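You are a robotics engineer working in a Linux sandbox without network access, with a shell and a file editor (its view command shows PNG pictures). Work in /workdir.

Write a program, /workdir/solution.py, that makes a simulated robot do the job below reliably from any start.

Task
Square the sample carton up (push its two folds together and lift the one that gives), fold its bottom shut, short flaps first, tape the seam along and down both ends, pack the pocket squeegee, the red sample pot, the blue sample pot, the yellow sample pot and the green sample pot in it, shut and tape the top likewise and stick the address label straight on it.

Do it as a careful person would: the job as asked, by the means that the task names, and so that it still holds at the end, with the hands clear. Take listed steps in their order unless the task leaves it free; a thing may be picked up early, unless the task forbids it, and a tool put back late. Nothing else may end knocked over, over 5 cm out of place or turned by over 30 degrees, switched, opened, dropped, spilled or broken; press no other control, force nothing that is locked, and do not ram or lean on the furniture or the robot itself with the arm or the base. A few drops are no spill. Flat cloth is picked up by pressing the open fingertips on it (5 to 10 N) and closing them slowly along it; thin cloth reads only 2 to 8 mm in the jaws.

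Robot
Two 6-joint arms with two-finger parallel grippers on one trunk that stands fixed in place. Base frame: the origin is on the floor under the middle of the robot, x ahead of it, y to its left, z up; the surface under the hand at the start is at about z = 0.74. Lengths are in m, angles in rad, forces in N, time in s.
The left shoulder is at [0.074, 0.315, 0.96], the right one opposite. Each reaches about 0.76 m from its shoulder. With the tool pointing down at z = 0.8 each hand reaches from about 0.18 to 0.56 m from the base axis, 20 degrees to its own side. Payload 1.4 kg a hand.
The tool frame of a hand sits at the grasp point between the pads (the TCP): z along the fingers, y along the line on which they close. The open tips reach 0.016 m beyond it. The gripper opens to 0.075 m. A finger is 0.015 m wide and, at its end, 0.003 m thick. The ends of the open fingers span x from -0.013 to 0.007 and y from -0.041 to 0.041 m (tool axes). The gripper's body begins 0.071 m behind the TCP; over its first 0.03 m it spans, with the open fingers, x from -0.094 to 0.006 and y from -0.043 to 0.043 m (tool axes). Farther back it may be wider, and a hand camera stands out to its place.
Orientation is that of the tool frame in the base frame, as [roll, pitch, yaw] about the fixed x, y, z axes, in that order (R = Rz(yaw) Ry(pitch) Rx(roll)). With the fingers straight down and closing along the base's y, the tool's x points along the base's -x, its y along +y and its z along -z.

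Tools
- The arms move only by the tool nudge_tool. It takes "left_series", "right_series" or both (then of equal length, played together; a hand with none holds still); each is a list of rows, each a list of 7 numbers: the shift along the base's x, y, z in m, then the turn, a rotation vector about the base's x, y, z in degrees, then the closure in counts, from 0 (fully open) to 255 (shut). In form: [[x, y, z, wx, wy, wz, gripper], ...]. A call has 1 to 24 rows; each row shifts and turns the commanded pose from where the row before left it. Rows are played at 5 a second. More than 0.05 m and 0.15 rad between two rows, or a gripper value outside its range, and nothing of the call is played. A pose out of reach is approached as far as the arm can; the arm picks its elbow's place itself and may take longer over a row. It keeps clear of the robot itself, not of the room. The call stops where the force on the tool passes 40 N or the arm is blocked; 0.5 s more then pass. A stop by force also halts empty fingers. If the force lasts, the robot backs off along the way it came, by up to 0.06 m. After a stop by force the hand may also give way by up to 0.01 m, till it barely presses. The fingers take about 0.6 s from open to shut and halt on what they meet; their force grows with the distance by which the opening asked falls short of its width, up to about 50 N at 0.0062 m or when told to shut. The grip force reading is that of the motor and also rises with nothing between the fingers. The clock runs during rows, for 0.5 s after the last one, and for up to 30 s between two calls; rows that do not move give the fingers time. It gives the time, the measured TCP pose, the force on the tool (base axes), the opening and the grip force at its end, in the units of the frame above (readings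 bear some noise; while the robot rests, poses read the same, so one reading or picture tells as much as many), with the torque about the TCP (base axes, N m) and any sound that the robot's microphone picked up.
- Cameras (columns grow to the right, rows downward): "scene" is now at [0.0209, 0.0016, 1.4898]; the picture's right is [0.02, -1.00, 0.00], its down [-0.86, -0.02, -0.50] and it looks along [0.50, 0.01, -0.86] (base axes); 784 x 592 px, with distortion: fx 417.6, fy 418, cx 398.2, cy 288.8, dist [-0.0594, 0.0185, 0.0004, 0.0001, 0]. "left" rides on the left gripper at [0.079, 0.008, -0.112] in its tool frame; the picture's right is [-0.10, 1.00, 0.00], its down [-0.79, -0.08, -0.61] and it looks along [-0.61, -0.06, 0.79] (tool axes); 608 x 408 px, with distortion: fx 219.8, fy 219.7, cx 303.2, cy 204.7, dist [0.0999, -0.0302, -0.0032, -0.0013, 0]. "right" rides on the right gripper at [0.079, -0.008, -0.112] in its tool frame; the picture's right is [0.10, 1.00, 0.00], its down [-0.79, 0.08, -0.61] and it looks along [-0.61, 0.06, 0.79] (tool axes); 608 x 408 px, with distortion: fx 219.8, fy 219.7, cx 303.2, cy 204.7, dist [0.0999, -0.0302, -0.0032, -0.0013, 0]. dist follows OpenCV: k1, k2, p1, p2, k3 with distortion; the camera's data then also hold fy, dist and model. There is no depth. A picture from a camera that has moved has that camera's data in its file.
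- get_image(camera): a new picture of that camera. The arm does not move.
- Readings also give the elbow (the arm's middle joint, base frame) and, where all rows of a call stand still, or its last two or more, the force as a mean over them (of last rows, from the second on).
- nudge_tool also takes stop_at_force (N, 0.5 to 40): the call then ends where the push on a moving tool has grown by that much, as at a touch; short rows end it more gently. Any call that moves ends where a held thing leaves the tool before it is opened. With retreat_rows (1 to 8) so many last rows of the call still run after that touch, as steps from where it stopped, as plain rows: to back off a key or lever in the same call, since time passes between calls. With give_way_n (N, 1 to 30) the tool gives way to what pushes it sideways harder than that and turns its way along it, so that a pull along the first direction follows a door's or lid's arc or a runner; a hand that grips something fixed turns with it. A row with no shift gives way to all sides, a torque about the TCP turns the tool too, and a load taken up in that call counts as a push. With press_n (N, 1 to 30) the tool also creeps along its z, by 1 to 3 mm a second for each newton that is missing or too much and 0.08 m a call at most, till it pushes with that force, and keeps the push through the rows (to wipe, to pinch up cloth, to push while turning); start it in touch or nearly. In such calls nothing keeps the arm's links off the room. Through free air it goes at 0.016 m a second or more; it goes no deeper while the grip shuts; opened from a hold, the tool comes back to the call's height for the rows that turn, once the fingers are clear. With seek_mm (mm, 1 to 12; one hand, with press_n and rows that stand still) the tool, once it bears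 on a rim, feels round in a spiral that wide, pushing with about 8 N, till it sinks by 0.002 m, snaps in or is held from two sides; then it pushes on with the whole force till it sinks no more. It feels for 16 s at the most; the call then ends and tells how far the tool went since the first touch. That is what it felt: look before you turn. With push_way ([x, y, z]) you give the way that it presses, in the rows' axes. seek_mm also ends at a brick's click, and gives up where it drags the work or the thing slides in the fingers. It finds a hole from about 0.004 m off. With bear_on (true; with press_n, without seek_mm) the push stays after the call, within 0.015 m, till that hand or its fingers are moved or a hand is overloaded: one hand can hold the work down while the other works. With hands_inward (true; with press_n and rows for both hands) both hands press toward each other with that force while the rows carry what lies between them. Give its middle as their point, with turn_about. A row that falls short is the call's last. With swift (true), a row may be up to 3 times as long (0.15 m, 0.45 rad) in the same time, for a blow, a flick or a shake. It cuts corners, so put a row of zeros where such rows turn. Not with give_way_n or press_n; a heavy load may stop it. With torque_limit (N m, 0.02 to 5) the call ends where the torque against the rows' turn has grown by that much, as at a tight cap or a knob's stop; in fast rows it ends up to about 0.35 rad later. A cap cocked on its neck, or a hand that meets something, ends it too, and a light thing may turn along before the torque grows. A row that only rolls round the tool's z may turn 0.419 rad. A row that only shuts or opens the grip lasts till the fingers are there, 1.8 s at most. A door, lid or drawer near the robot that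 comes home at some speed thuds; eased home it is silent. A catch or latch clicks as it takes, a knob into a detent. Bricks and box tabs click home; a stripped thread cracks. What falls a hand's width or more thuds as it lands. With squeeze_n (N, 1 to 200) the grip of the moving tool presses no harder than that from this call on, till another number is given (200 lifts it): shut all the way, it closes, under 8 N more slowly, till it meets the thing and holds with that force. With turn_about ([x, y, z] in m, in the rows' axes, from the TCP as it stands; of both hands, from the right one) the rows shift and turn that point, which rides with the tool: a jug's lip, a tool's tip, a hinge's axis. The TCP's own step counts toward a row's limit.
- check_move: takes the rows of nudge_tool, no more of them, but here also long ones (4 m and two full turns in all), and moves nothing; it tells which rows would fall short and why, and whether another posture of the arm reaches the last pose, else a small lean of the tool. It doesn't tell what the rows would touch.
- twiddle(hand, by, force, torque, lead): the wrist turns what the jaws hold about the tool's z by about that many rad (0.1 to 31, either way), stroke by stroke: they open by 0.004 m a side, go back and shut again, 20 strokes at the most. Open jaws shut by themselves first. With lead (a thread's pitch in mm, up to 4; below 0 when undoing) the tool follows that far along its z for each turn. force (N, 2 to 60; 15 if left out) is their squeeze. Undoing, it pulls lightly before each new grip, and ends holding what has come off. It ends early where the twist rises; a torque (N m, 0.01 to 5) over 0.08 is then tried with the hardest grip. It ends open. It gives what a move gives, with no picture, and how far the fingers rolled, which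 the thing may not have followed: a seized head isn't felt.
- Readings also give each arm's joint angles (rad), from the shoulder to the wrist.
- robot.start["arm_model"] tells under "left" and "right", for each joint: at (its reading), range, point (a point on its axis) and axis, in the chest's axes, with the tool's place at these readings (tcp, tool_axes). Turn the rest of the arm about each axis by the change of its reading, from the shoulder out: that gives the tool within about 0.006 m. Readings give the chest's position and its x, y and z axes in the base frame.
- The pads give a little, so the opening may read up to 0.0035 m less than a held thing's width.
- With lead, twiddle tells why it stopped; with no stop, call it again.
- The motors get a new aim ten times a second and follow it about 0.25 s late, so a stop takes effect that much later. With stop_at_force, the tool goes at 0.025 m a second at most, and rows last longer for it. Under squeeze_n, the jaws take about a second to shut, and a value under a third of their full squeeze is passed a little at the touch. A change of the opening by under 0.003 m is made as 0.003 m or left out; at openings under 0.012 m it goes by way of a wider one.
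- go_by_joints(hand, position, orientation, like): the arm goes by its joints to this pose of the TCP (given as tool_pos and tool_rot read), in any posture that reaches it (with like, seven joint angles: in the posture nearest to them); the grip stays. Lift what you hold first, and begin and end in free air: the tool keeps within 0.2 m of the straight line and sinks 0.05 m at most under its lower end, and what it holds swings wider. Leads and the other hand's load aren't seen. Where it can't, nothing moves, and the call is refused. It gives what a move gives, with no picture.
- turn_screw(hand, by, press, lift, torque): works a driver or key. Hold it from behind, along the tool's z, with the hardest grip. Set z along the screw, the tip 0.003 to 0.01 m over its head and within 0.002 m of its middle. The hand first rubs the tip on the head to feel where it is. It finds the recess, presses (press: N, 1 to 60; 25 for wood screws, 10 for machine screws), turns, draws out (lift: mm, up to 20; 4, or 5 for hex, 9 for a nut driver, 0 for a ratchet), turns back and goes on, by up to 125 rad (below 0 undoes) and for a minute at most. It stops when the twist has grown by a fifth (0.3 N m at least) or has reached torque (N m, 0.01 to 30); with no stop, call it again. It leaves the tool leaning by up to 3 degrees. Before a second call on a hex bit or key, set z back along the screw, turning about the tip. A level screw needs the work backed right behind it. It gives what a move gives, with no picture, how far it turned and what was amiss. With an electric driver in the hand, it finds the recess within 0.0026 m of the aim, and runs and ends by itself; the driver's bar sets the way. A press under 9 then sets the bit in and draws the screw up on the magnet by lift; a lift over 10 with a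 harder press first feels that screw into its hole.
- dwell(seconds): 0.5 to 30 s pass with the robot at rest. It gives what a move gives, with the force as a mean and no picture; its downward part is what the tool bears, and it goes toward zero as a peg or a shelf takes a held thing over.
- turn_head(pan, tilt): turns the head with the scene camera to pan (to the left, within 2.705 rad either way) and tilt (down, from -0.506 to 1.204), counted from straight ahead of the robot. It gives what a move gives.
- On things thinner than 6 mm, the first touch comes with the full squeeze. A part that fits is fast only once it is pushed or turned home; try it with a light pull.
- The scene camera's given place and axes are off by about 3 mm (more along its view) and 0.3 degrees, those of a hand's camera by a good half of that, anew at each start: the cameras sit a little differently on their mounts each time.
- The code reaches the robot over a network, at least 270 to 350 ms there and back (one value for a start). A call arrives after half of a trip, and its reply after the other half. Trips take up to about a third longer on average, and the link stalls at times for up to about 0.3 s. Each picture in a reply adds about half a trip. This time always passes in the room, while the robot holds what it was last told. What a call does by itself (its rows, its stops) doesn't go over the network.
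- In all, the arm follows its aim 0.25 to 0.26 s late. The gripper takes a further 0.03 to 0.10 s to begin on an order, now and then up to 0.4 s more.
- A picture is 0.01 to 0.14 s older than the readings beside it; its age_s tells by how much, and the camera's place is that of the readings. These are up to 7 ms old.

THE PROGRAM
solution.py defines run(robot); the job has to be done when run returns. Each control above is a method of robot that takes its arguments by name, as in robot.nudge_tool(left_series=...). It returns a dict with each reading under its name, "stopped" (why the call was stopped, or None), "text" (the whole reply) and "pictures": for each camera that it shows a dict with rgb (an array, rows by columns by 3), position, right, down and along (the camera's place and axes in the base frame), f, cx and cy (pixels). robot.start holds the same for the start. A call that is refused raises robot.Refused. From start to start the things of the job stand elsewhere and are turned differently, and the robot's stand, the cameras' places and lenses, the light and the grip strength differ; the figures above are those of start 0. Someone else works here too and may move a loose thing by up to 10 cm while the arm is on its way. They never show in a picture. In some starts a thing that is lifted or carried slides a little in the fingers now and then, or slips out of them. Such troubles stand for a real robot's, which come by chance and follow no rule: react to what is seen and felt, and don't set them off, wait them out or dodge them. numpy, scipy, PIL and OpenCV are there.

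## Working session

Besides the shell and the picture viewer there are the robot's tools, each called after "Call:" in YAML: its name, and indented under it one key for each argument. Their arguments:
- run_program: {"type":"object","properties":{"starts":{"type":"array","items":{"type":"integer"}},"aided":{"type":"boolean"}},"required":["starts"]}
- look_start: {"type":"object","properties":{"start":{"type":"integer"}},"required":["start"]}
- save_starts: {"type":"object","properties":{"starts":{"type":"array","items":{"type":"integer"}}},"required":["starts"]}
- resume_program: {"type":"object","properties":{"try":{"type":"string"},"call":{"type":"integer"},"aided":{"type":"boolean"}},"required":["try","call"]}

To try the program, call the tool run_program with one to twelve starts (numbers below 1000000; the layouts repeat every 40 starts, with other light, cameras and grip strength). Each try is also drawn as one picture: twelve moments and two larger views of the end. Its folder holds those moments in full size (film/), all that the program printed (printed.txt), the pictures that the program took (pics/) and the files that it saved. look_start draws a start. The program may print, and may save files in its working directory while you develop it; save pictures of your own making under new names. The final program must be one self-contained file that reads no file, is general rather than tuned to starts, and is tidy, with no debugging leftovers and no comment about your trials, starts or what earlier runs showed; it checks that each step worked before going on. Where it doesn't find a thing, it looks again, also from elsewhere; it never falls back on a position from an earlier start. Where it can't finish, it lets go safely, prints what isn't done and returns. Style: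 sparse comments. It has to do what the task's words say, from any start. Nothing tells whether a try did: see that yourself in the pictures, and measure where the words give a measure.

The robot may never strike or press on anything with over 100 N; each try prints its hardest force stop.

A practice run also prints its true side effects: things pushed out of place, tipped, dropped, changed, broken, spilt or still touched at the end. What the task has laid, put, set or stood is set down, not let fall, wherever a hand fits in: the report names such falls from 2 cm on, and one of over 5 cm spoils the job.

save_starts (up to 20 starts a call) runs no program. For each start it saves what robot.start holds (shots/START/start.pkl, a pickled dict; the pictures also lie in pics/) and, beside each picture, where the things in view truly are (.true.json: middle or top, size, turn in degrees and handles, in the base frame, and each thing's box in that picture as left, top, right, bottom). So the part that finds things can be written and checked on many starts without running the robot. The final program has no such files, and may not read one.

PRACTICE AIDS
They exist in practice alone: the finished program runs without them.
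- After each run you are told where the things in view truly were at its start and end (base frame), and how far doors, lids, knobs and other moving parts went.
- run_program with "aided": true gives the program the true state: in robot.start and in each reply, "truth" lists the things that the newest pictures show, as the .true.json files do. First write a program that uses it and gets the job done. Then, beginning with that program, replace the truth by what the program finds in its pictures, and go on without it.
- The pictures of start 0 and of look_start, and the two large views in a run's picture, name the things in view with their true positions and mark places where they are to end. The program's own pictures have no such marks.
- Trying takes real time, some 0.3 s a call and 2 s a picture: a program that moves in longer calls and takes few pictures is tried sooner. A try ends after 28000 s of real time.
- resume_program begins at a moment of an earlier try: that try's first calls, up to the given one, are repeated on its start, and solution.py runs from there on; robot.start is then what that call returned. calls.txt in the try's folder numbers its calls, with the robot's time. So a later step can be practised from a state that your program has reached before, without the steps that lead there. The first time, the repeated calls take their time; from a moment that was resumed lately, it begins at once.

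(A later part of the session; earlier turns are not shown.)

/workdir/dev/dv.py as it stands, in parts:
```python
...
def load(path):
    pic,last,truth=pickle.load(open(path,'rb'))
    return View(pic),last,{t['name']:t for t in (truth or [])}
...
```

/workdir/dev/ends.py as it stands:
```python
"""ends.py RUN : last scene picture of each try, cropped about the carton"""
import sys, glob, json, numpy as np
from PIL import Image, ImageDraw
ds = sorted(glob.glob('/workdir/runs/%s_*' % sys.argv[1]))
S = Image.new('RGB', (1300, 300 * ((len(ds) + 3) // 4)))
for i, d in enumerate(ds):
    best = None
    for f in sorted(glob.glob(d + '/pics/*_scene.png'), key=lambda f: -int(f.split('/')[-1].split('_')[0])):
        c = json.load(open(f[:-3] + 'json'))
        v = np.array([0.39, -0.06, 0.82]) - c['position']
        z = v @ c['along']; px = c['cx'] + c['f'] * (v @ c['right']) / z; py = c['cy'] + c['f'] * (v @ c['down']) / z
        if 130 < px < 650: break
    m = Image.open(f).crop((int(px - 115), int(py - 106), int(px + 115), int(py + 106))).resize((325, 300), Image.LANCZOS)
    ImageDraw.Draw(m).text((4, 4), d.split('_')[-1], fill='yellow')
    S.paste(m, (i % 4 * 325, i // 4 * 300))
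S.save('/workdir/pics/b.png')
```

Call:
run_program:
  starts: [143,144,145,146,147,148,149,150,151,152]

```text
start 143: the program ran to its end; ended at 1877 s after 867 calls; force stops 0; side effects: none; picture: runs/112_start143/film.png
truly, at the start (base frame, m): sample carton middle [0.355, -0.106, 0.742], turned -79.0 degrees; pocket squeegee middle [0.588, 0.219, 0.755], turned 53.0 degrees; sample carton inside top [0.311, -0.115, 0.818], turned -79.0 degrees; red sample pot middle [0.5, 0.236, 0.765], turned 38.0 degrees; blue sample pot middle [0.555, 0.302, 0.765], turned 47.0 degrees; yellow sample pot middle [0.434, 0.29, 0.765], turned 56.0 degrees; green sample pot middle [0.489, 0.356, 0.765], turned 65.0 degrees; address label middle [0.534, -0.45, 0.815], turned -90.0 degrees; sample carton right bottom flap middle [0.306, -0.299, 0.744], turned to -0.0 degrees (shut 90.0, open 0.0); sample carton back bottom flap middle [0.297, -0.271, 0.751], turned to 0.0 degrees (shut 90.0, open 0.0); sample carton back wall middle [0.384, -0.253, 0.751], turned to 178.0 degrees (shut 90.0, open 0.0); red tape gun middle [0.412, -0.629, 0.769], turned 16.0 degrees; label feeder middle [0.56, -0.45, 0.777], turned -90.0 degrees; sample carton back top flap middle [0.471, -0.236, 0.751], turned to 0.0 degrees (shut 90.0, open 0.0); sample carton front bottom flap middle [0.267, -0.124, 0.742], turned to 0.0 degrees (shut 90.0, open 0.0); sample carton left bottom flap middle [0.265, -0.093, 0.748], turned to 0.0 degrees (shut 90.0, open 0.0)
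truly, at the end (base frame, m): green sample pot middle [0.388, -0.131, 0.768], turned -44.0 degrees; address label middle [0.376, -0.051, 0.845], turned 1.0 degrees; red tape gun middle [0.421, -0.63, 0.769], turned 17.0 degrees; label feeder middle [0.566, -0.447, 0.777], turned -78.0 degrees; sample carton right top flap middle [0.408, -0.125, 0.839], turned to 89.9 degrees (shut 90.0, open 0.0); goods tray middle [0.535, 0.266, 0.746], turned 50.0 degrees
truly, parts that move: sample carton right bottom flap turns from 90 (shut) to 0 (open) degrees: -0 at the start, -0 to 150.9 on the way, 89.7 at the end; sample carton back bottom flap turns from 90 (shut) to 0 (open) degrees: 0 at the start, -0.7 to 90.4 on the way, 90 at the end; sample carton back wall turns from 90 (shut) to 0 (open) degrees: 178 at the start, 45 to 178 on the way, 91.3 at the end; sample carton back top flap turns from 90 (shut) to 0 (open) degrees: 0 at the start, -21.2 to 90.4 on the way, 90.2 at the end; sample carton front bottom flap turns from 90 (shut) to 0 (open) degrees: 0 at the start, -0.8 to 90.4 on the way, 90 at the end; sample carton left bottom flap turns from 90 (shut) to 0 (open) degrees: 0 at the start, 0 to 150.3 on the way, 89.7 at the end; sample carton left wall turns from 90 (shut) to 0 (open) degrees: 2 at the start, 2 to 135 on the way, 88.7 at the end; sample carton left top flap turns from 90 (shut) to 0 (open) degrees: 0 at the start, -49.8 to 151.7 on the way, 92.1 at the end

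start 144: the program ran to its end; ended at 2154 s after 949 calls; force stops 0; side effects: none; picture: runs/112_start144/film.png
truly, at the start (base frame, m): sample carton middle [0.419, -0.033, 0.742], turned -105.0 degrees; pocket squeegee middle [0.396, 0.248, 0.755], turned 41.0 degrees; sample carton inside top [0.376, -0.022, 0.818], turned -105.0 degrees; red sample pot middle [0.314, 0.284, 0.765], turned 26.0 degrees; blue sample pot middle [0.382, 0.336, 0.765], turned 35.0 degrees; yellow sample pot middle [0.262, 0.351, 0.765], turned 44.0 degrees; green sample pot middle [0.33, 0.403, 0.765], turned 53.0 degrees; address label middle [0.493, -0.381, 0.815], turned -86.0 degrees; red tape gun middle [0.375, -0.551, 0.769], turned 13.0 degrees; goods tray middle [0.348, 0.31, 0.746], turned 38.0 degrees; label feeder middle [0.519, -0.379, 0.777], turned -86.0 degrees; sample carton right wall middle [0.372, -0.207, 0.744], turned to 2.0 degrees (shut 90.0, open 0.0); sample carton right bottom flap middle [0.29, -0.185, 0.744], turned to -0.0 degrees (shut 90.0, open 0.0); sample carton back wall middle [0.38, -0.178, 0.751], turned to 178.0 degrees (shut 90.0, open 0.0); sample carton right top flap middle [0.454, -0.229, 0.744], turned to -0.0 degrees (shut 90.0, open 0.0); sample carton back bottom flap middle [0.294, -0.155, 0.751], turned to 0.0 degrees (shut 90.0, open 0.0)
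truly, at the end (base frame, m): sample carton middle [0.49, -0.064, 0.792], turned -92.0 degrees; green sample pot middle [0.386, -0.137, 0.768], turned -115.0 degrees; address label middle [0.383, -0.063, 0.846], turned -1.0 degrees; red tape gun middle [0.383, -0.551, 0.769], turned 14.0 degrees; goods tray middle [0.348, 0.31, 0.746], turned 38.0 degrees; label feeder middle [0.519, -0.379, 0.777], turned -86.0 degrees; sample carton right wall middle [0.41, -0.171, 0.792], turned to 88.1 degrees (shut 90.0, open 0.0); sample carton right top flap middle [0.41, -0.133, 0.839], turned to 89.9 degrees (shut 90.0, open 0.0)
truly, parts that move: sample carton right wall turns from 90 (shut) to 0 (open) degrees: 2 at the start, 2 to 135 on the way, 88.1 at the end; sample carton right bottom flap turns from 90 (shut) to 0 (open) degrees: -0 at the start, -0 to 150.4 on the way, 89.7 at the end; sample carton back wall turns from 90 (shut) to 0 (open) degrees: 178 at the start, 45 to 178 on the way, 91.9 at the end; sample carton right top flap turns from 90 (shut) to 0 (open) degrees: -0 at the start, -46.8 to 130 on the way, 89.9 at the end; sample carton back bottom flap turns from 90 (shut) to 0 (open) degrees: 0 at the start, -1 to 90.4 on the way, 90 at the end; sample carton front bottom flap turns from 90 (shut) to 0 (open) degrees: 0 at the start, -1.2 to 90.4 on the way, 90 at the end; sample carton left bottom flap turns from 90 (shut) to 0 (open) degrees: 0 at the start, 0 to 150.4 on the way, 89.7 at the end; sample carton left wall turns from 90 (shut) to 0 (open) degrees: 2 at the start, 2 to 135 on the way, 88.1 at the end

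start 145: the program ran to its end; ended at 1949 s after 883 calls; force stops 0; side effects: none; picture: runs/112_start145/film.png
truly, at the start (base frame, m): sample carton middle [0.367, -0.068, 0.742], turned -92.0 degrees; pocket squeegee middle [0.492, 0.302, 0.755], turned 140.0 degrees; sample carton inside top [0.322, -0.066, 0.818], turned -92.0 degrees; red sample pot middle [0.47, 0.215, 0.765], turned 125.0 degrees; blue sample pot middle [0.407, 0.273, 0.765], turned 134.0 degrees; yellow sample pot middle [0.413, 0.153, 0.765], turned 143.0 degrees; green sample pot middle [0.349, 0.211, 0.765], turned 152.0 degrees; address label middle [0.534, -0.45, 0.815], turned -90.0 degrees; sample carton front bottom flap middle [0.278, -0.065, 0.742], turned to 0.0 degrees (shut 90.0, open 0.0); sample carton back bottom flap middle [0.273, -0.214, 0.751], turned to 0.0 degrees (shut 90.0, open 0.0); sample carton left bottom flap middle [0.283, -0.035, 0.748], turned to 0.0 degrees (shut 90.0, open 0.0); sample carton back wall middle [0.361, -0.217, 0.751], turned to 178.0 degrees (shut 90.0, open 0.0); sample carton left wall middle [0.368, -0.038, 0.748], turned to 2.0 degrees (shut 90.0, open 0.0); sample carton front top flap middle [0.456, -0.071, 0.742], turned to 0.0 degrees (shut 90.0, open 0.0); sample carton back top flap middle [0.45, -0.221, 0.751], turned to 0.0 degrees (shut 90.0, open 0.0); sample carton left top flap middle [0.453, -0.041, 0.748], turned to 0.0 degrees (shut 90.0, open 0.0)
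truly, at the end (base frame, m): sample carton middle [0.486, -0.059, 0.792], turned -91.0 degrees; green sample pot middle [0.387, -0.13, 0.768], turned 64.0 degrees; address label middle [0.379, -0.064, 0.845], turned -1.0 degrees; red tape gun middle [0.421, -0.607, 0.769], turned 11.0 degrees; label feeder middle [0.56, -0.45, 0.777], turned -90.0 degrees; goods tray middle [0.438, 0.244, 0.746], turned 137.0 degrees; sample carton right wall middle [0.408, -0.166, 0.792], turned to 89.0 degrees (shut 90.0, open 0.0); sample carton right top flap middle [0.408, -0.128, 0.839], turned to 89.9 degrees (shut 90.0, open 0.0)
truly, parts that move: sample carton front bottom flap turns from 90 (shut) to 0 (open) degrees: 0 at the start, -0.3 to 90.4 on the way, 90 at the end; sample carton back bottom flap turns from 90 (shut) to 0 (open) degrees: 0 at the start, -0.4 to 90.5 on the way, 90 at the end; sample carton left bottom flap turns from 90 (shut) to 0 (open) degrees: 0 at the start, 0 to 150.2 on the way, 89.7 at the end; sample carton back wall turns from 90 (shut) to 0 (open) degrees: 178 at the start, 45 to 178 on the way, 91 at the end; sample carton left wall turns from 90 (shut) to 0 (open) degrees: 2 at the start, 2 to 135 on the way, 89 at the end; sample carton front top flap turns from 90 (shut) to 0 (open) degrees: 0 at the start, -13.9 to 90.4 on the way, 90.2 at the end; sample carton back top flap turns from 90 (shut) to 0 (open) degrees: 0 at the start, -20.9 to 90.4 on the way, 90.2 at the end; sample carton left top flap turns from 90 (shut) to 0 (open) degrees: 0 at the start, -49.8 to 150.9 on the way, 91.6 at the end

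start 146: the program ran to its end; ended at 1974 s after 942 calls; force stops 0; side effects: none; picture: runs/112_start146/film.png
truly, at the start (base frame, m): pocket squeegee middle [0.562, 0.124, 0.755], turned -15.0 degrees; sample carton inside top [0.393, -0.189, 0.818], turned -96.0 degrees; red sample pot middle [0.545, 0.213, 0.765], turned -30.0 degrees; blue sample pot middle [0.627, 0.187, 0.765], turned -21.0 degrees; yellow sample pot middle [0.57, 0.294, 0.765], turned -12.0 degrees; green sample pot middle [0.652, 0.268, 0.765], turned -3.0 degrees; address label middle [0.634, -0.45, 0.815], turned -90.0 degrees; sample carton left bottom flap middle [0.356, -0.155, 0.748], turned to 0.0 degrees (shut 90.0, open 0.0); sample carton front bottom flap middle [0.349, -0.184, 0.742], turned to 0.0 degrees (shut 90.0, open 0.0); sample carton left wall middle [0.441, -0.163, 0.748], turned to 2.0 degrees (shut 90.0, open 0.0); sample carton back bottom flap middle [0.334, -0.333, 0.751], turned to 0.0 degrees (shut 90.0, open 0.0); sample carton left top flap middle [0.525, -0.172, 0.748], turned to 0.0 degrees (shut 90.0, open 0.0); sample carton back wall middle [0.422, -0.342, 0.751], turned to 178.0 degrees (shut 90.0, open 0.0); sample carton front top flap middle [0.526, -0.202, 0.742], turned to 0.0 degrees (shut 90.0, open 0.0); sample carton back top flap middle [0.511, -0.352, 0.751], turned to 0.0 degrees (shut 90.0, open 0.0)
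truly, at the end (base frame, m): sample carton middle [0.492, -0.065, 0.792], turned -91.0 degrees; green sample pot middle [0.391, -0.137, 0.768], turned -90.0 degrees; address label middle [0.388, -0.061, 0.845], turned -1.0 degrees; red tape gun middle [0.481, -0.609, 0.769], turned 15.0 degrees; sample carton right wall middle [0.413, -0.17, 0.792], turned to 90.4 degrees (shut 90.0, open 0.0); sample carton right top flap middle [0.414, -0.132, 0.839], turned to 89.9 degrees (shut 90.0, open 0.0); label feeder middle [0.66, -0.45, 0.777], turned -90.0 degrees
truly, parts that move: sample carton left bottom flap turns from 90 (shut) to 0 (open) degrees: 0 at the start, 0 to 149.7 on the way, 89.7 at the end; sample carton front bottom flap turns from 90 (shut) to 0 (open) degrees: 0 at the start, -0.3 to 90.4 on the way, 90 at the end; sample carton left wall turns from 90 (shut) to 0 (open) degrees: 2 at the start, 2 to 135 on the way, 90.4 at the end; sample carton back bottom flap turns from 90 (shut) to 0 (open) degrees: 0 at the start, 0 to 90.4 on the way, 90 at the end; sample carton left top flap turns from 90 (shut) to 0 (open) degrees: 0 at the start, -49.8 to 150.1 on the way, 91 at the end; sample carton back wall turns from 90 (shut) to 0 (open) degrees: 178 at the start, 45 to 178 on the way, 89.6 at the end; sample carton front top flap turns from 90 (shut) to 0 (open) degrees: 0 at the start, -14.3 to 90.4 on the way, 90.2 at the end; sample carton back top flap turns from 90 (shut) to 0 (open) degrees: 0 at the start, -21.8 to 90.4 on the way, 90.2 at the end

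start 147: the program ran to its end; ended at 2026 s after 922 calls; force stops 1, the hardest at 40 N; side effects: none; picture: runs/112_start147/film.png
truly, at the start (base frame, m): sample carton middle [0.413, 0.071, 0.742], turned -111.0 degrees; pocket squeegee middle [0.46, 0.379, 0.755], turned -115.0 degrees; sample carton inside top [0.372, 0.088, 0.818], turned -111.0 degrees; red sample pot middle [0.55, 0.38, 0.765], turned -130.0 degrees; blue sample pot middle [0.51, 0.304, 0.765], turned -121.0 degrees; yellow sample pot middle [0.625, 0.34, 0.765], turned -112.0 degrees; green sample pot middle [0.585, 0.264, 0.765], turned -103.0 degrees; address label middle [0.534, -0.291, 0.815], turned -86.0 degrees; sample carton back bottom flap middle [0.276, -0.036, 0.751], turned to 0.0 degrees (shut 90.0, open 0.0); sample carton back wall middle [0.359, -0.068, 0.751], turned to 178.0 degrees (shut 90.0, open 0.0); sample carton front bottom flap middle [0.331, 0.104, 0.742], turned to 0.0 degrees (shut 90.0, open 0.0); sample carton left bottom flap middle [0.345, 0.13, 0.748], turned to 0.0 degrees (shut 90.0, open 0.0); sample carton back top flap middle [0.442, -0.1, 0.751], turned to 0.0 degrees (shut 90.0, open 0.0); sample carton left wall middle [0.424, 0.1, 0.748], turned to 2.0 degrees (shut 90.0, open 0.0); sample carton front top flap middle [0.496, 0.039, 0.742], turned to 0.0 degrees (shut 90.0, open 0.0); sample carton left top flap middle [0.504, 0.069, 0.748], turned to 0.0 degrees (shut 90.0, open 0.0)
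truly, at the end (base frame, m): green sample pot middle [0.38, -0.136, 0.768], turned 166.0 degrees; address label middle [0.381, -0.054, 0.845], turned -4.0 degrees; red tape gun middle [0.44, -0.463, 0.769], turned 4.0 degrees; goods tray middle [0.53, 0.342, 0.746], turned -118.0 degrees; sample carton right wall middle [0.399, -0.167, 0.792], turned to 87.9 degrees (shut 90.0, open 0.0); label feeder middle [0.561, -0.289, 0.777], turned -86.0 degrees; sample carton right top flap middle [0.401, -0.129, 0.839], turned to 89.9 degrees (shut 90.0, open 0.0)
truly, parts that move: sample carton back bottom flap turns from 90 (shut) to 0 (open) degrees: 0 at the start, 0 to 90.4 on the way, 90 at the end; sample carton back wall turns from 90 (shut) to 0 (open) degrees: 178 at the start, 45 to 178 on the way, 92.1 at the end; sample carton front bottom flap turns from 90 (shut) to 0 (open) degrees: 0 at the start, -0.1 to 90.4 on the way, 90 at the end; sample carton left bottom flap turns from 90 (shut) to 0 (open) degrees: 0 at the start, 0 to 149.1 on the way, 89.7 at the end; sample carton back top flap turns from 90 (shut) to 0 (open) degrees: 0 at the start, -22.4 to 90.4 on the way, 90.2 at the end; sample carton left wall turns from 90 (shut) to 0 (open) degrees: 2 at the start, 2 to 135 on the way, 87.9 at the end; sample carton front top flap turns from 90 (shut) to 0 (open) degrees: 0 at the start, -13.5 to 90.3 on the way, 90.2 at the end; sample carton left top flap turns from 90 (shut) to 0 (open) degrees: 0 at the start, -45.1 to 149.6 on the way, 90.8 at the end

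start 148: the program ran to its end; ended at 1935 s after 910 calls; force stops 0; side effects: none; picture: runs/112_start148/film.png
truly, at the start (base frame, m): sample carton middle [0.503, -0.072, 0.742], turned -129.0 degrees; pocket squeegee middle [0.491, 0.352, 0.755], turned 161.0 degrees; sample carton inside top [0.468, -0.044, 0.818], turned -129.0 degrees; red sample pot middle [0.502, 0.263, 0.765], turned 146.0 degrees; blue sample pot middle [0.422, 0.295, 0.765], turned 155.0 degrees; yellow sample pot middle [0.47, 0.184, 0.765], turned 164.0 degrees; green sample pot middle [0.39, 0.216, 0.765], turned 173.0 degrees; address label middle [0.584, -0.371, 0.815], turned -106.0 degrees; sample carton back bottom flap middle [0.34, -0.133, 0.751], turned to 0.0 degrees (shut 90.0, open 0.0); sample carton front bottom flap middle [0.434, -0.016, 0.742], turned to 0.0 degrees (shut 90.0, open 0.0); sample carton back wall middle [0.41, -0.189, 0.751], turned to 178.0 degrees (shut 90.0, open 0.0); sample carton left bottom flap middle [0.456, 0.005, 0.748], turned to 0.0 degrees (shut 90.0, open 0.0); sample carton left wall middle [0.522, -0.048, 0.748], turned to 2.0 degrees (shut 90.0, open 0.0); sample carton back top flap middle [0.479, -0.244, 0.751], turned to 0.0 degrees (shut 90.0, open 0.0); sample carton front top flap middle [0.573, -0.127, 0.742], turned to 0.0 degrees (shut 90.0, open 0.0); sample carton left top flap middle [0.588, -0.101, 0.748], turned to 0.0 degrees (shut 90.0, open 0.0)
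truly, at the end (base frame, m): sample carton middle [0.485, -0.064, 0.792], turned -91.0 degrees; green sample pot middle [0.382, -0.138, 0.768], turned 85.0 degrees; address label middle [0.383, -0.057, 0.845], turned -1.0 degrees; red tape gun middle [0.517, -0.55, 0.769], turned 23.0 degrees; goods tray middle [0.462, 0.279, 0.746], turned 158.0 degrees; label feeder middle [0.609, -0.378, 0.777], turned -106.0 degrees; sample carton right wall middle [0.407, -0.17, 0.792], turned to 89.4 degrees (shut 90.0, open 0.0); sample carton right top flap middle [0.407, -0.132, 0.839], turned to 89.9 degrees (shut 90.0, open 0.0)
truly, parts that move: sample carton back bottom flap turns from 90 (shut) to 0 (open) degrees: 0 at the start, 0 to 90.4 on the way, 90 at the end; sample carton front bottom flap turns from 90 (shut) to 0 (open) degrees: 0 at the start, -0.7 to 90.4 on the way, 90 at the end; sample carton back wall turns from 90 (shut) to 0 (open) degrees: 178 at the start, 45 to 178 on the way, 90.6 at the end; sample carton left bottom flap turns from 90 (shut) to 0 (open) degrees: 0 at the start, 0 to 150 on the way, 89.7 at the end; sample carton left wall turns from 90 (shut) to 0 (open) degrees: 2 at the start, 2 to 135 on the way, 89.4 at the end; sample carton back top flap turns from 90 (shut) to 0 (open) degrees: 0 at the start, -23 to 90.4 on the way, 90.2 at the end; sample carton front top flap turns from 90 (shut) to 0 (open) degrees: 0 at the start, -17.7 to 90.4 on the way, 90.2 at the end; sample carton left top flap turns from 90 (shut) to 0 (open) degrees: 0 at the start, -46.1 to 150.9 on the way, 91.6 at the end

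start 149: the program ran to its end; ended at 2046 s after 930 calls; force stops 0; side effects: none; picture: runs/112_start149/film.png
truly, at the start (base frame, m): sample carton middle [0.436, -0.15, 0.742], turned -112.0 degrees; pocket squeegee middle [0.516, 0.101, 0.755], turned 59.0 degrees; sample carton inside top [0.395, -0.133, 0.818], turned -112.0 degrees; red sample pot middle [0.426, 0.11, 0.765], turned 44.0 degrees; blue sample pot middle [0.475, 0.181, 0.765], turned 53.0 degrees; yellow sample pot middle [0.356, 0.159, 0.765], turned 62.0 degrees; green sample pot middle [0.405, 0.229, 0.765], turned 71.0 degrees; address label middle [0.521, -0.489, 0.815], turned -80.0 degrees; sample carton front bottom flap middle [0.354, -0.116, 0.742], turned to 0.0 degrees (shut 90.0, open 0.0); sample carton left bottom flap middle [0.369, -0.09, 0.748], turned to 0.0 degrees (shut 90.0, open 0.0); sample carton back bottom flap middle [0.297, -0.255, 0.751], turned to 0.0 degrees (shut 90.0, open 0.0); sample carton left wall middle [0.447, -0.122, 0.748], turned to 2.0 degrees (shut 90.0, open 0.0); sample carton back wall middle [0.379, -0.289, 0.751], turned to 178.0 degrees (shut 90.0, open 0.0); sample carton left top flap middle [0.526, -0.154, 0.748], turned to 0.0 degrees (shut 90.0, open 0.0); sample carton front top flap middle [0.518, -0.184, 0.742], turned to 0.0 degrees (shut 90.0, open 0.0); sample carton back top flap middle [0.462, -0.322, 0.751], turned to 0.0 degrees (shut 90.0, open 0.0)
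truly, at the end (base frame, m): sample carton middle [0.441, -0.091, 0.792], turned -91.0 degrees; green sample pot middle [0.338, -0.162, 0.768], turned -17.0 degrees; address label middle [0.335, -0.093, 0.845], turned -2.0 degrees; red tape gun middle [0.461, -0.662, 0.769], turned 12.0 degrees; label feeder middle [0.546, -0.485, 0.777], turned -80.0 degrees; sample carton right top flap middle [0.362, -0.16, 0.839], turned to 89.9 degrees (shut 90.0, open 0.0)
truly, parts that move: sample carton front bottom flap turns from 90 (shut) to 0 (open) degrees: 0 at the start, -21 to 90.4 on the way, 90 at the end; sample carton left bottom flap turns from 90 (shut) to 0 (open) degrees: 0 at the start, 0 to 150.9 on the way, 89.7 at the end; sample carton back bottom flap turns from 90 (shut) to 0 (open) degrees: 0 at the start, -15.8 to 90.4 on the way, 90 at the end; sample carton left wall turns from 90 (shut) to 0 (open) degrees: 2 at the start, 2 to 135 on the way, 88.4 at the end; sample carton back wall turns from 90 (shut) to 0 (open) degrees: 178 at the start, 45 to 178 on the way, 91.6 at the end; sample carton left top flap turns from 90 (shut) to 0 (open) degrees: 0 at the start, -46.7 to 151.2 on the way, 91.8 at the end; sample carton front top flap turns from 90 (shut) to 0 (open) degrees: 0 at the start, -14 to 90.4 on the way, 90.2 at the end; sample carton back top flap turns from 90 (shut) to 0 (open) degrees: 0 at the start, -21.4 to 90.4 on the way, 90.2 at the end

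start 150: the program ran to its end; ended at 1968 s after 907 calls; force stops 0; side effects: none; picture: runs/112_start150/film.png
truly, at the start (base frame, m): sample carton middle [0.365, -0.07, 0.742], turned -100.0 degrees; pocket squeegee middle [0.508, 0.233, 0.755], turned 74.0 degrees; sample carton inside top [0.321, -0.062, 0.818], turned -100.0 degrees; red sample pot middle [0.419, 0.219, 0.765], turned 59.0 degrees; blue sample pot middle [0.447, 0.3, 0.765], turned 68.0 degrees; yellow sample pot middle [0.339, 0.247, 0.765], turned 77.0 degrees; green sample pot middle [0.367, 0.328, 0.765], turned 86.0 degrees; address label middle [0.534, -0.35, 0.815], turned -90.0 degrees; sample carton left bottom flap middle [0.287, -0.025, 0.748], turned to 0.0 degrees (shut 90.0, open 0.0); sample carton front bottom flap middle [0.278, -0.054, 0.742], turned to 0.0 degrees (shut 90.0, open 0.0); goods tray middle [0.433, 0.259, 0.746], turned 71.0 degrees; sample carton left wall middle [0.37, -0.04, 0.748], turned to 2.0 degrees (shut 90.0, open 0.0); sample carton back bottom flap middle [0.251, -0.202, 0.751], turned to 0.0 degrees (shut 90.0, open 0.0); sample carton back wall middle [0.339, -0.217, 0.751], turned to 178.0 degrees (shut 90.0, open 0.0); sample carton left top flap middle [0.454, -0.055, 0.748], turned to 0.0 degrees (shut 90.0, open 0.0); sample carton front top flap middle [0.453, -0.086, 0.742], turned to 0.0 degrees (shut 90.0, open 0.0)
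truly, at the end (base frame, m): sample carton middle [0.487, -0.064, 0.792], turned -90.0 degrees; green sample pot middle [0.386, -0.14, 0.768], turned -22.0 degrees; address label middle [0.382, -0.066, 0.846], turned 0.0 degrees; red tape gun middle [0.424, -0.499, 0.769], turned 19.0 degrees; goods tray middle [0.433, 0.259, 0.746], turned 71.0 degrees; label feeder middle [0.56, -0.35, 0.777], turned -90.0 degrees; sample carton right wall middle [0.41, -0.171, 0.792], turned to 89.9 degrees (shut 90.0, open 0.0); sample carton right top flap middle [0.41, -0.133, 0.839], turned to 90.0 degrees (shut 90.0, open 0.0)
truly, parts that move: sample carton left bottom flap turns from 90 (shut) to 0 (open) degrees: 0 at the start, 0 to 150.4 on the way, 89.8 at the end; sample carton front bottom flap turns from 90 (shut) to 0 (open) degrees: 0 at the start, -0.1 to 90.5 on the way, 90 at the end; sample carton left wall turns from 90 (shut) to 0 (open) degrees: 2 at the start, 2 to 135 on the way, 89.9 at the end; sample carton back bottom flap turns from 90 (shut) to 0 (open) degrees: 0 at the start, 0 to 90.5 on the way, 90 at the end; sample carton back wall turns from 90 (shut) to 0 (open) degrees: 178 at the start, 45 to 178 on the way, 90.1 at the end; sample carton left top flap turns from 90 (shut) to 0 (open) degrees: 0 at the start, -46.9 to 151.6 on the way, 92 at the end; sample carton front top flap turns from 90 (shut) to 0 (open) degrees: 0 at the start, -13.5 to 90.4 on the way, 90.3 at the end; sample carton back top flap turns from 90 (shut) to 0 (open) degrees: 0 at the start, -22.6 to 90.5 on the way, 90.3 at the end

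start 151: the program ran to its end; ended at 2166 s after 968 calls; force stops 0; side effects: none; picture: runs/112_start151/film.png
truly, at the start (base frame, m): sample carton middle [0.373, -0.004, 0.742], turned -89.0 degrees; pocket squeegee middle [0.472, 0.248, 0.755], turned 33.0 degrees; sample carton inside top [0.328, -0.005, 0.818], turned -89.0 degrees; red sample pot middle [0.394, 0.295, 0.765], turned 18.0 degrees; blue sample pot middle [0.469, 0.338, 0.765], turned 27.0 degrees; yellow sample pot middle [0.351, 0.368, 0.765], turned 36.0 degrees; green sample pot middle [0.425, 0.411, 0.765], turned 45.0 degrees; address label middle [0.487, -0.337, 0.815], turned -97.0 degrees; sample carton left bottom flap middle [0.287, 0.024, 0.748], turned to 0.0 degrees (shut 90.0, open 0.0); sample carton front bottom flap middle [0.284, -0.006, 0.742], turned to 0.0 degrees (shut 90.0, open 0.0); sample carton left wall middle [0.372, 0.026, 0.748], turned to 2.0 degrees (shut 90.0, open 0.0); sample carton back bottom flap middle [0.287, -0.156, 0.751], turned to 0.0 degrees (shut 90.0, open 0.0); sample carton back wall middle [0.376, -0.154, 0.751], turned to 178.0 degrees (shut 90.0, open 0.0); sample carton left top flap middle [0.457, 0.028, 0.748], turned to 0.0 degrees (shut 90.0, open 0.0); sample carton front top flap middle [0.462, -0.002, 0.742], turned to 0.0 degrees (shut 90.0, open 0.0); sample carton back top flap middle [0.465, -0.152, 0.751], turned to 0.0 degrees (shut 90.0, open 0.0)
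truly, at the end (base frame, m): green sample pot middle [0.388, -0.136, 0.768], turned -62.0 degrees; address label middle [0.386, -0.064, 0.845], turned 1.0 degrees; red tape gun middle [0.407, -0.507, 0.769], turned 0.0 degrees; goods tray middle [0.432, 0.316, 0.746], turned 30.0 degrees; label feeder middle [0.512, -0.34, 0.777], turned -97.0 degrees; sample carton right top flap middle [0.414, -0.133, 0.839], turned to 89.9 degrees (shut 90.0, open 0.0)
truly, parts that move: sample carton left bottom flap turns from 90 (shut) to 0 (open) degrees: 0 at the start, 0 to 150.6 on the way, 89.7 at the end; sample carton front bottom flap turns from 90 (shut) to 0 (open) degrees: 0 at the start, -1.4 to 90.5 on the way, 90 at the end; sample carton left wall turns from 90 (shut) to 0 (open) degrees: 2 at the start, 2 to 135 on the way, 90.2 at the end; sample carton back bottom flap turns from 90 (shut) to 0 (open) degrees: 0 at the start, 0 to 90.5 on the way, 90 at the end; sample carton back wall turns from 90 (shut) to 0 (open) degrees: 178 at the start, 45 to 178 on the way, 89.8 at the end; sample carton left top flap turns from 90 (shut) to 0 (open) degrees: 0 at the start, -44.9 to 150.4 on the way, 91.4 at the end; sample carton front top flap turns from 90 (shut) to 0 (open) degrees: 0 at the start, -13.2 to 90.4 on the way, 90.2 at the end; sample carton back top flap turns from 90 (shut) to 0 (open) degrees: 0 at the start, -21.3 to 90.4 on the way, 90.3 at the end

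start 152: the program ran to its end; ended at 2280 s after 1048 calls; force stops 0; side effects: none; picture: runs/112_start152/film.png
truly, at the start (base frame, m): sample carton middle [0.33, 0.002, 0.742], turned -100.0 degrees; pocket squeegee middle [0.433, 0.28, 0.755], turned -16.0 degrees; sample carton inside top [0.286, 0.01, 0.818], turned -100.0 degrees; red sample pot middle [0.419, 0.369, 0.765], turned -31.0 degrees; blue sample pot middle [0.5, 0.341, 0.765], turned -22.0 degrees; yellow sample pot middle [0.447, 0.449, 0.765], turned -13.0 degrees; green sample pot middle [0.528, 0.421, 0.765], turned -4.0 degrees; address label middle [0.484, -0.35, 0.815], turned -90.0 degrees; sample carton left bottom flap middle [0.252, 0.047, 0.748], turned to 0.0 degrees (shut 90.0, open 0.0); sample carton front bottom flap middle [0.242, 0.018, 0.742], turned to 0.0 degrees (shut 90.0, open 0.0); sample carton left wall middle [0.335, 0.031, 0.748], turned to 2.0 degrees (shut 90.0, open 0.0); sample carton back bottom flap middle [0.215, -0.13, 0.751], turned to 0.0 degrees (shut 90.0, open 0.0); sample carton back wall middle [0.302, -0.146, 0.751], turned to 178.0 degrees (shut 90.0, open 0.0); sample carton left top flap middle [0.419, 0.016, 0.748], turned to 0.0 degrees (shut 90.0, open 0.0); sample carton front top flap middle [0.417, -0.015, 0.742], turned to 0.0 degrees (shut 90.0, open 0.0); sample carton back top flap middle [0.39, -0.162, 0.751], turned to 0.0 degrees (shut 90.0, open 0.0)
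truly, at the end (base frame, m): green sample pot middle [0.367, -0.22, 0.768], turned -90.0 degrees; address label middle [0.484, -0.35, 0.815], turned -90.0 degrees; red tape gun middle [0.363, -0.496, 0.769], turned 13.0 degrees; goods tray middle [0.459, 0.355, 0.746], turned -19.0 degrees; sample carton right wall middle [0.406, -0.246, 0.792], turned to 88.6 degrees (shut 90.0, open 0.0); sample carton right top flap middle [0.39, -0.211, 0.839], turned to 90.0 degrees (shut 90.0, open 0.0); label feeder middle [0.51, -0.35, 0.777], turned -90.0 degrees; sample carton back top flap middle [0.329, -0.164, 0.843], turned to 90.3 degrees (shut 90.0, open 0.0); sample carton back wall middle [0.294, -0.179, 0.792], turned to 91.4 degrees (shut 90.0, open 0.0); sample carton front top flap middle [0.399, -0.131, 0.843], turned to 90.3 degrees (shut 90.0, open 0.0)
truly, parts that move: sample carton left bottom flap turns from 90 (shut) to 0 (open) degrees: 0 at the start, 0 to 147.3 on the way, 89.7 at the end; sample carton front bottom flap turns from 90 (shut) to 0 (open) degrees: 0 at the start, -0.3 to 90.4 on the way, 90 at the end; sample carton left wall turns from 90 (shut) to 0 (open) degrees: 2 at the start, 2 to 135 on the way, 88.6 at the end; sample carton back bottom flap turns from 90 (shut) to 0 (open) degrees: 0 at the start, 0 to 90.4 on the way, 90 at the end; sample carton back wall turns from 90 (shut) to 0 (open) degrees: 178 at the start, 45 to 178 on the way, 91.4 at the end; sample carton left top flap turns from 90 (shut) to 0 (open) degrees: 0 at the start, -51.2 to 151.4 on the way, 91.9 at the end; sample carton front top flap turns from 90 (shut) to 0 (open) degrees: 0 at the start, -13.1 to 90.4 on the way, 90.3 at the end; sample carton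 back top flap turns from 90 (shut) to 0 (open) degrees: 0 at the start, -23.1 to 90.4 on the way, 90.3 at the end
Stopped, as a pose is out of reach. Not done: tape the top; stick the label on; lay the tape gun as it lay
```

```bash
cd /workdir/dev; OMP_NUM_THREADS=1 python3 tab2.py 112; cp ../pics/b.png ../pics/tabs112.png; cat tab2.py | head -48; ls ../runs/112_start152 ../runs/112_start152/pics | tr '\n' ' ' | tail -c 1500
```

```text
"""tab2.py RUN : rectified left end wall after the bottom taping (upper rows) and after the top taping; lines every 2 cm"""
import sys, glob, json, numpy as np, cv2
from multiprocessing import Pool
from PIL import Image, ImageDraw
import final_106 as F
import os
ds = [d for a in sys.argv[1:] for d in sorted(glob.glob('/workdir/runs/%s_*' % a)) if os.path.exists(d + '/calls.txt') and len(open(d + '/calls.txt').readlines()) > 820]
def one(d):
    calls = [l.split() for l in open(d + '/calls.txt')]
    pics = sorted(glob.glob(d + '/pics/*.png'), key=lambda f: int(f.split('/')[-1].split('_')[0]))[3:]
    at = dict(zip([int(c[0]) for c in calls if c[3] == 'get_image'], pics))
    t = [float(c[1]) for c in calls]
    dw = [(int(c[0]), t[k] - t[k - 1]) for k, c in enumerate(calls) if c[3] == 'dwell']
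    spread = [n for n, s in dw if 5.9 < s < 7.4][0]
    scene = [n for n in at if 'scene' in at[n]]
    before = [n for n in scene if n < spread]
    late = [n for n in scene if n > dw[-1][0]]
    out = []
    for roll, n in ((90, before[int(np.argmax(np.diff(before))) + 1]), (270, late[int(np.argmax(np.diff(late))) + 1])):
        c = json.load(open(at[n][:-3] + 'json')); c['rgb'] = np.array(Image.open(at[n]).convert('RGB'))
        v = F.View(c); v.free = np.ones((v.h, v.w), np.float32)
        sh = F.Carton(roll)
        best = None
        for g in ((0.43, -0.1, -53), (0.41, -0.07, -48), (0.45, -0.08, -50), (0.40, -0.11, -55)):
            x = F.fit(v, sh, np.r_[g, 90, 90, 90, 90, 90], (0.05, 0.05, 15, 0, 0, 0, 0, 0), (), 5000)[0]
            x, s = F.fit(v, sh, x, (0.008, 0.008, 3, 0, 0, 0, 0, 0))
            if best is None or s > best[1]: best = x, s
        x, s = best
        cc, u, w = F.axes_of(x, F.MIDDLE[roll] + 0.053)
        a = np.linspace(0.09, -0.09, 260); z = np.arange(-30, 180) * 0.18 / 259
        end = cc - (F.HALF_L + 0.002) * u
        pts = end + a[None, :, None] * w + np.where(z > 0, -z, 0)[:, None, None] * F.Z + np.where(z < 0, -z, 0)[:, None, None] * u
        m = v.sample(pts) / 255.
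        col = np.log(cv2.GaussianBlur(v.rgb.astype(np.float32), (0, 0), 0.8) + 10)
        line = end - np.arange(0.01, 0.066, 0.005)[:, None] * F.Z
        st, cd = (v.sample(line[:, None] + np.outer(o, w), col).mean(1) for o in ((-0.012, 0, 0.012), (-0.045, 0.045)))
        dd = st - cd
        open('/tmp/prof.txt', 'a').write('%s %s %s\n' % (d.split('/')[-1].replace('_start', '/'), 'B' if roll == 90 else 'T', ' '.join('%3.0f' % t for t in 100 * (dd[:, 0] - dd[:, 2]))))
        m = m ** (np.log(0.45) / np.log(m[40:160].mean()))
        im = Image.fromarray((255 * m).astype(np.uint8)); dr = ImageDraw.Draw(im)
        for k in range(6): dr.line((0, 30 + k * 0.02 / 0.18 * 259, 14, 30 + k * 0.02 / 0.18 * 259), fill='cyan')
        out.append((im, '%s %s %.0f' % (d.split('/')[-1].replace('_start', '/'), 'B' if roll == 90 else 'T', x[2])))
    return out
def safe(d):
    try: return one(d)
    except Exception as e: print(d, e); return []
with Pool(2) as p: res = p.map(safe, ds)
k = 5 if len(ds) <= 12 else 10
g 482_scene.json 482_scene.png 485_scene.json 485_scene.png 493_scene.json 493_scene.png 495_scene.json 495_scene.png 498_left.json 498_left.png 508_scene.json 508_scene.png 523_scene.json 523_scene.png 526_scene.json 526_scene.png 529_left.json 529_left.png 537_scene.json 537_scene.png 551_scene.json 551_scene.png 554_scene.json 554_scene.png 557_left.json 557_left.png 565_scene.json 565_scene.png 579_scene.json 579_scene.png 582_scene.json 582_scene.png 585_left.json 585_left.png 597_scene.json 597_scene.png 612_scene.json 612_scene.png 615_scene.json 615_scene.png 618_left.json 618_left.png 628_scene.json 628_scene.png 642_scene.json 642_scene.png 646_scene.json 646_scene.png 659_scene.json 659_scene.png 662_scene.json 662_scene.png 671_scene.json 671_scene.png 674_scene.json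 674_scene.png 686_scene.json 686_scene.png 689_scene.json 689_scene.png 716_scene.json 716_scene.png 719_scene.json 719_scene.png 747_scene.json 747_scene.png 751_scene.json 751_scene.png 762_scene.json 762_scene.png 764_scene.json 764_scene.png 768_right.json 768_right.png 776_scene.json 776_scene.png 779_scene.json 779_scene.png 789_scene.json 789_scene.png 846_scene.json 846_scene.png 848_scene.json 848_scene.png 852_right.json 852_right.png 861_scene.json 861_scene.png 864_scene.json 864_scene.png 874_scene.json 874_scene.png 928_scene.json 928_scene.png 930_scene.json 930_scene.png 934_right.json 934_right.png 942_scene.json 942_scene.png 945_scene.json 945_scene.png 955_scene.json 955_scene.png 
```

View /workdir/pics/tabs112.png

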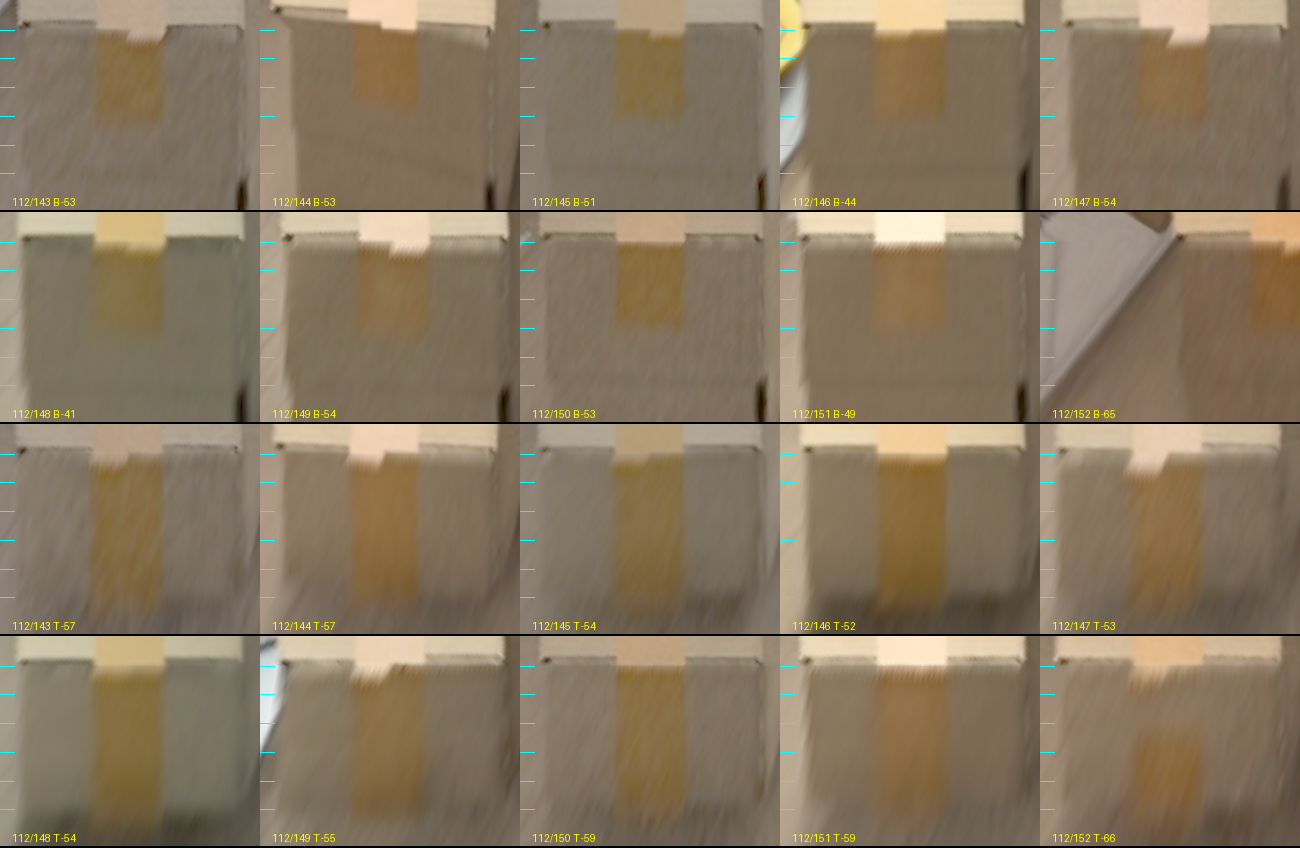

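```bash
cd /workdir/dev; python3 ends.py 112; cp ../pics/b.png ../pics/ends112.png; python3 mid2.py 112; cp ../pics/b.png ../pics/mid112.png; cat > rend.py <<'E'
"""rend.py RUN : the right hand's pictures of the far end wall after each taping"""
import sys, glob, json, numpy as np
from PIL import Image, ImageDraw
tiles = []
for d in [d for a in sys.argv[1:] for d in sorted(glob.glob('/workdir/runs/%s_*' % a))]:
    for f in sorted(glob.glob(d + '/pics/*_right.json'), key=lambda f: int(f.split('/')[-1].split('_')[0])):
        n, c = int(f.split('/')[-1].split('_')[0]), json.load(open(f))
        if n > 200 and c['along'][1] > 0.3 and c['position'][1] > -0.52:
            im = Image.open(f[:-4] + 'png').convert('RGB'); m = np.array(im) / 255.
            m = m ** (np.log(0.42) / np.log(m.mean()))
            im = Image.fromarray((255 * m).astype(np.uint8)).crop((94, 0, 514, 330)).resize((280, 220), Image.LANCZOS)
            ImageDraw.Draw(im).text((4, 4), '%s #%d' % (d[-3:], n), fill='yellow'); tiles.append(im)
S = Image.new('RGB', (1400, 220 * ((len(tiles) + 4) // 5)))
for i, im in enumerate(tiles): S.paste(im, (i % 5 * 280, i // 5 * 220))
S.save('/workdir/pics/rend.png')
E
python3 rend.py 112
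```

```text
(no output)
```

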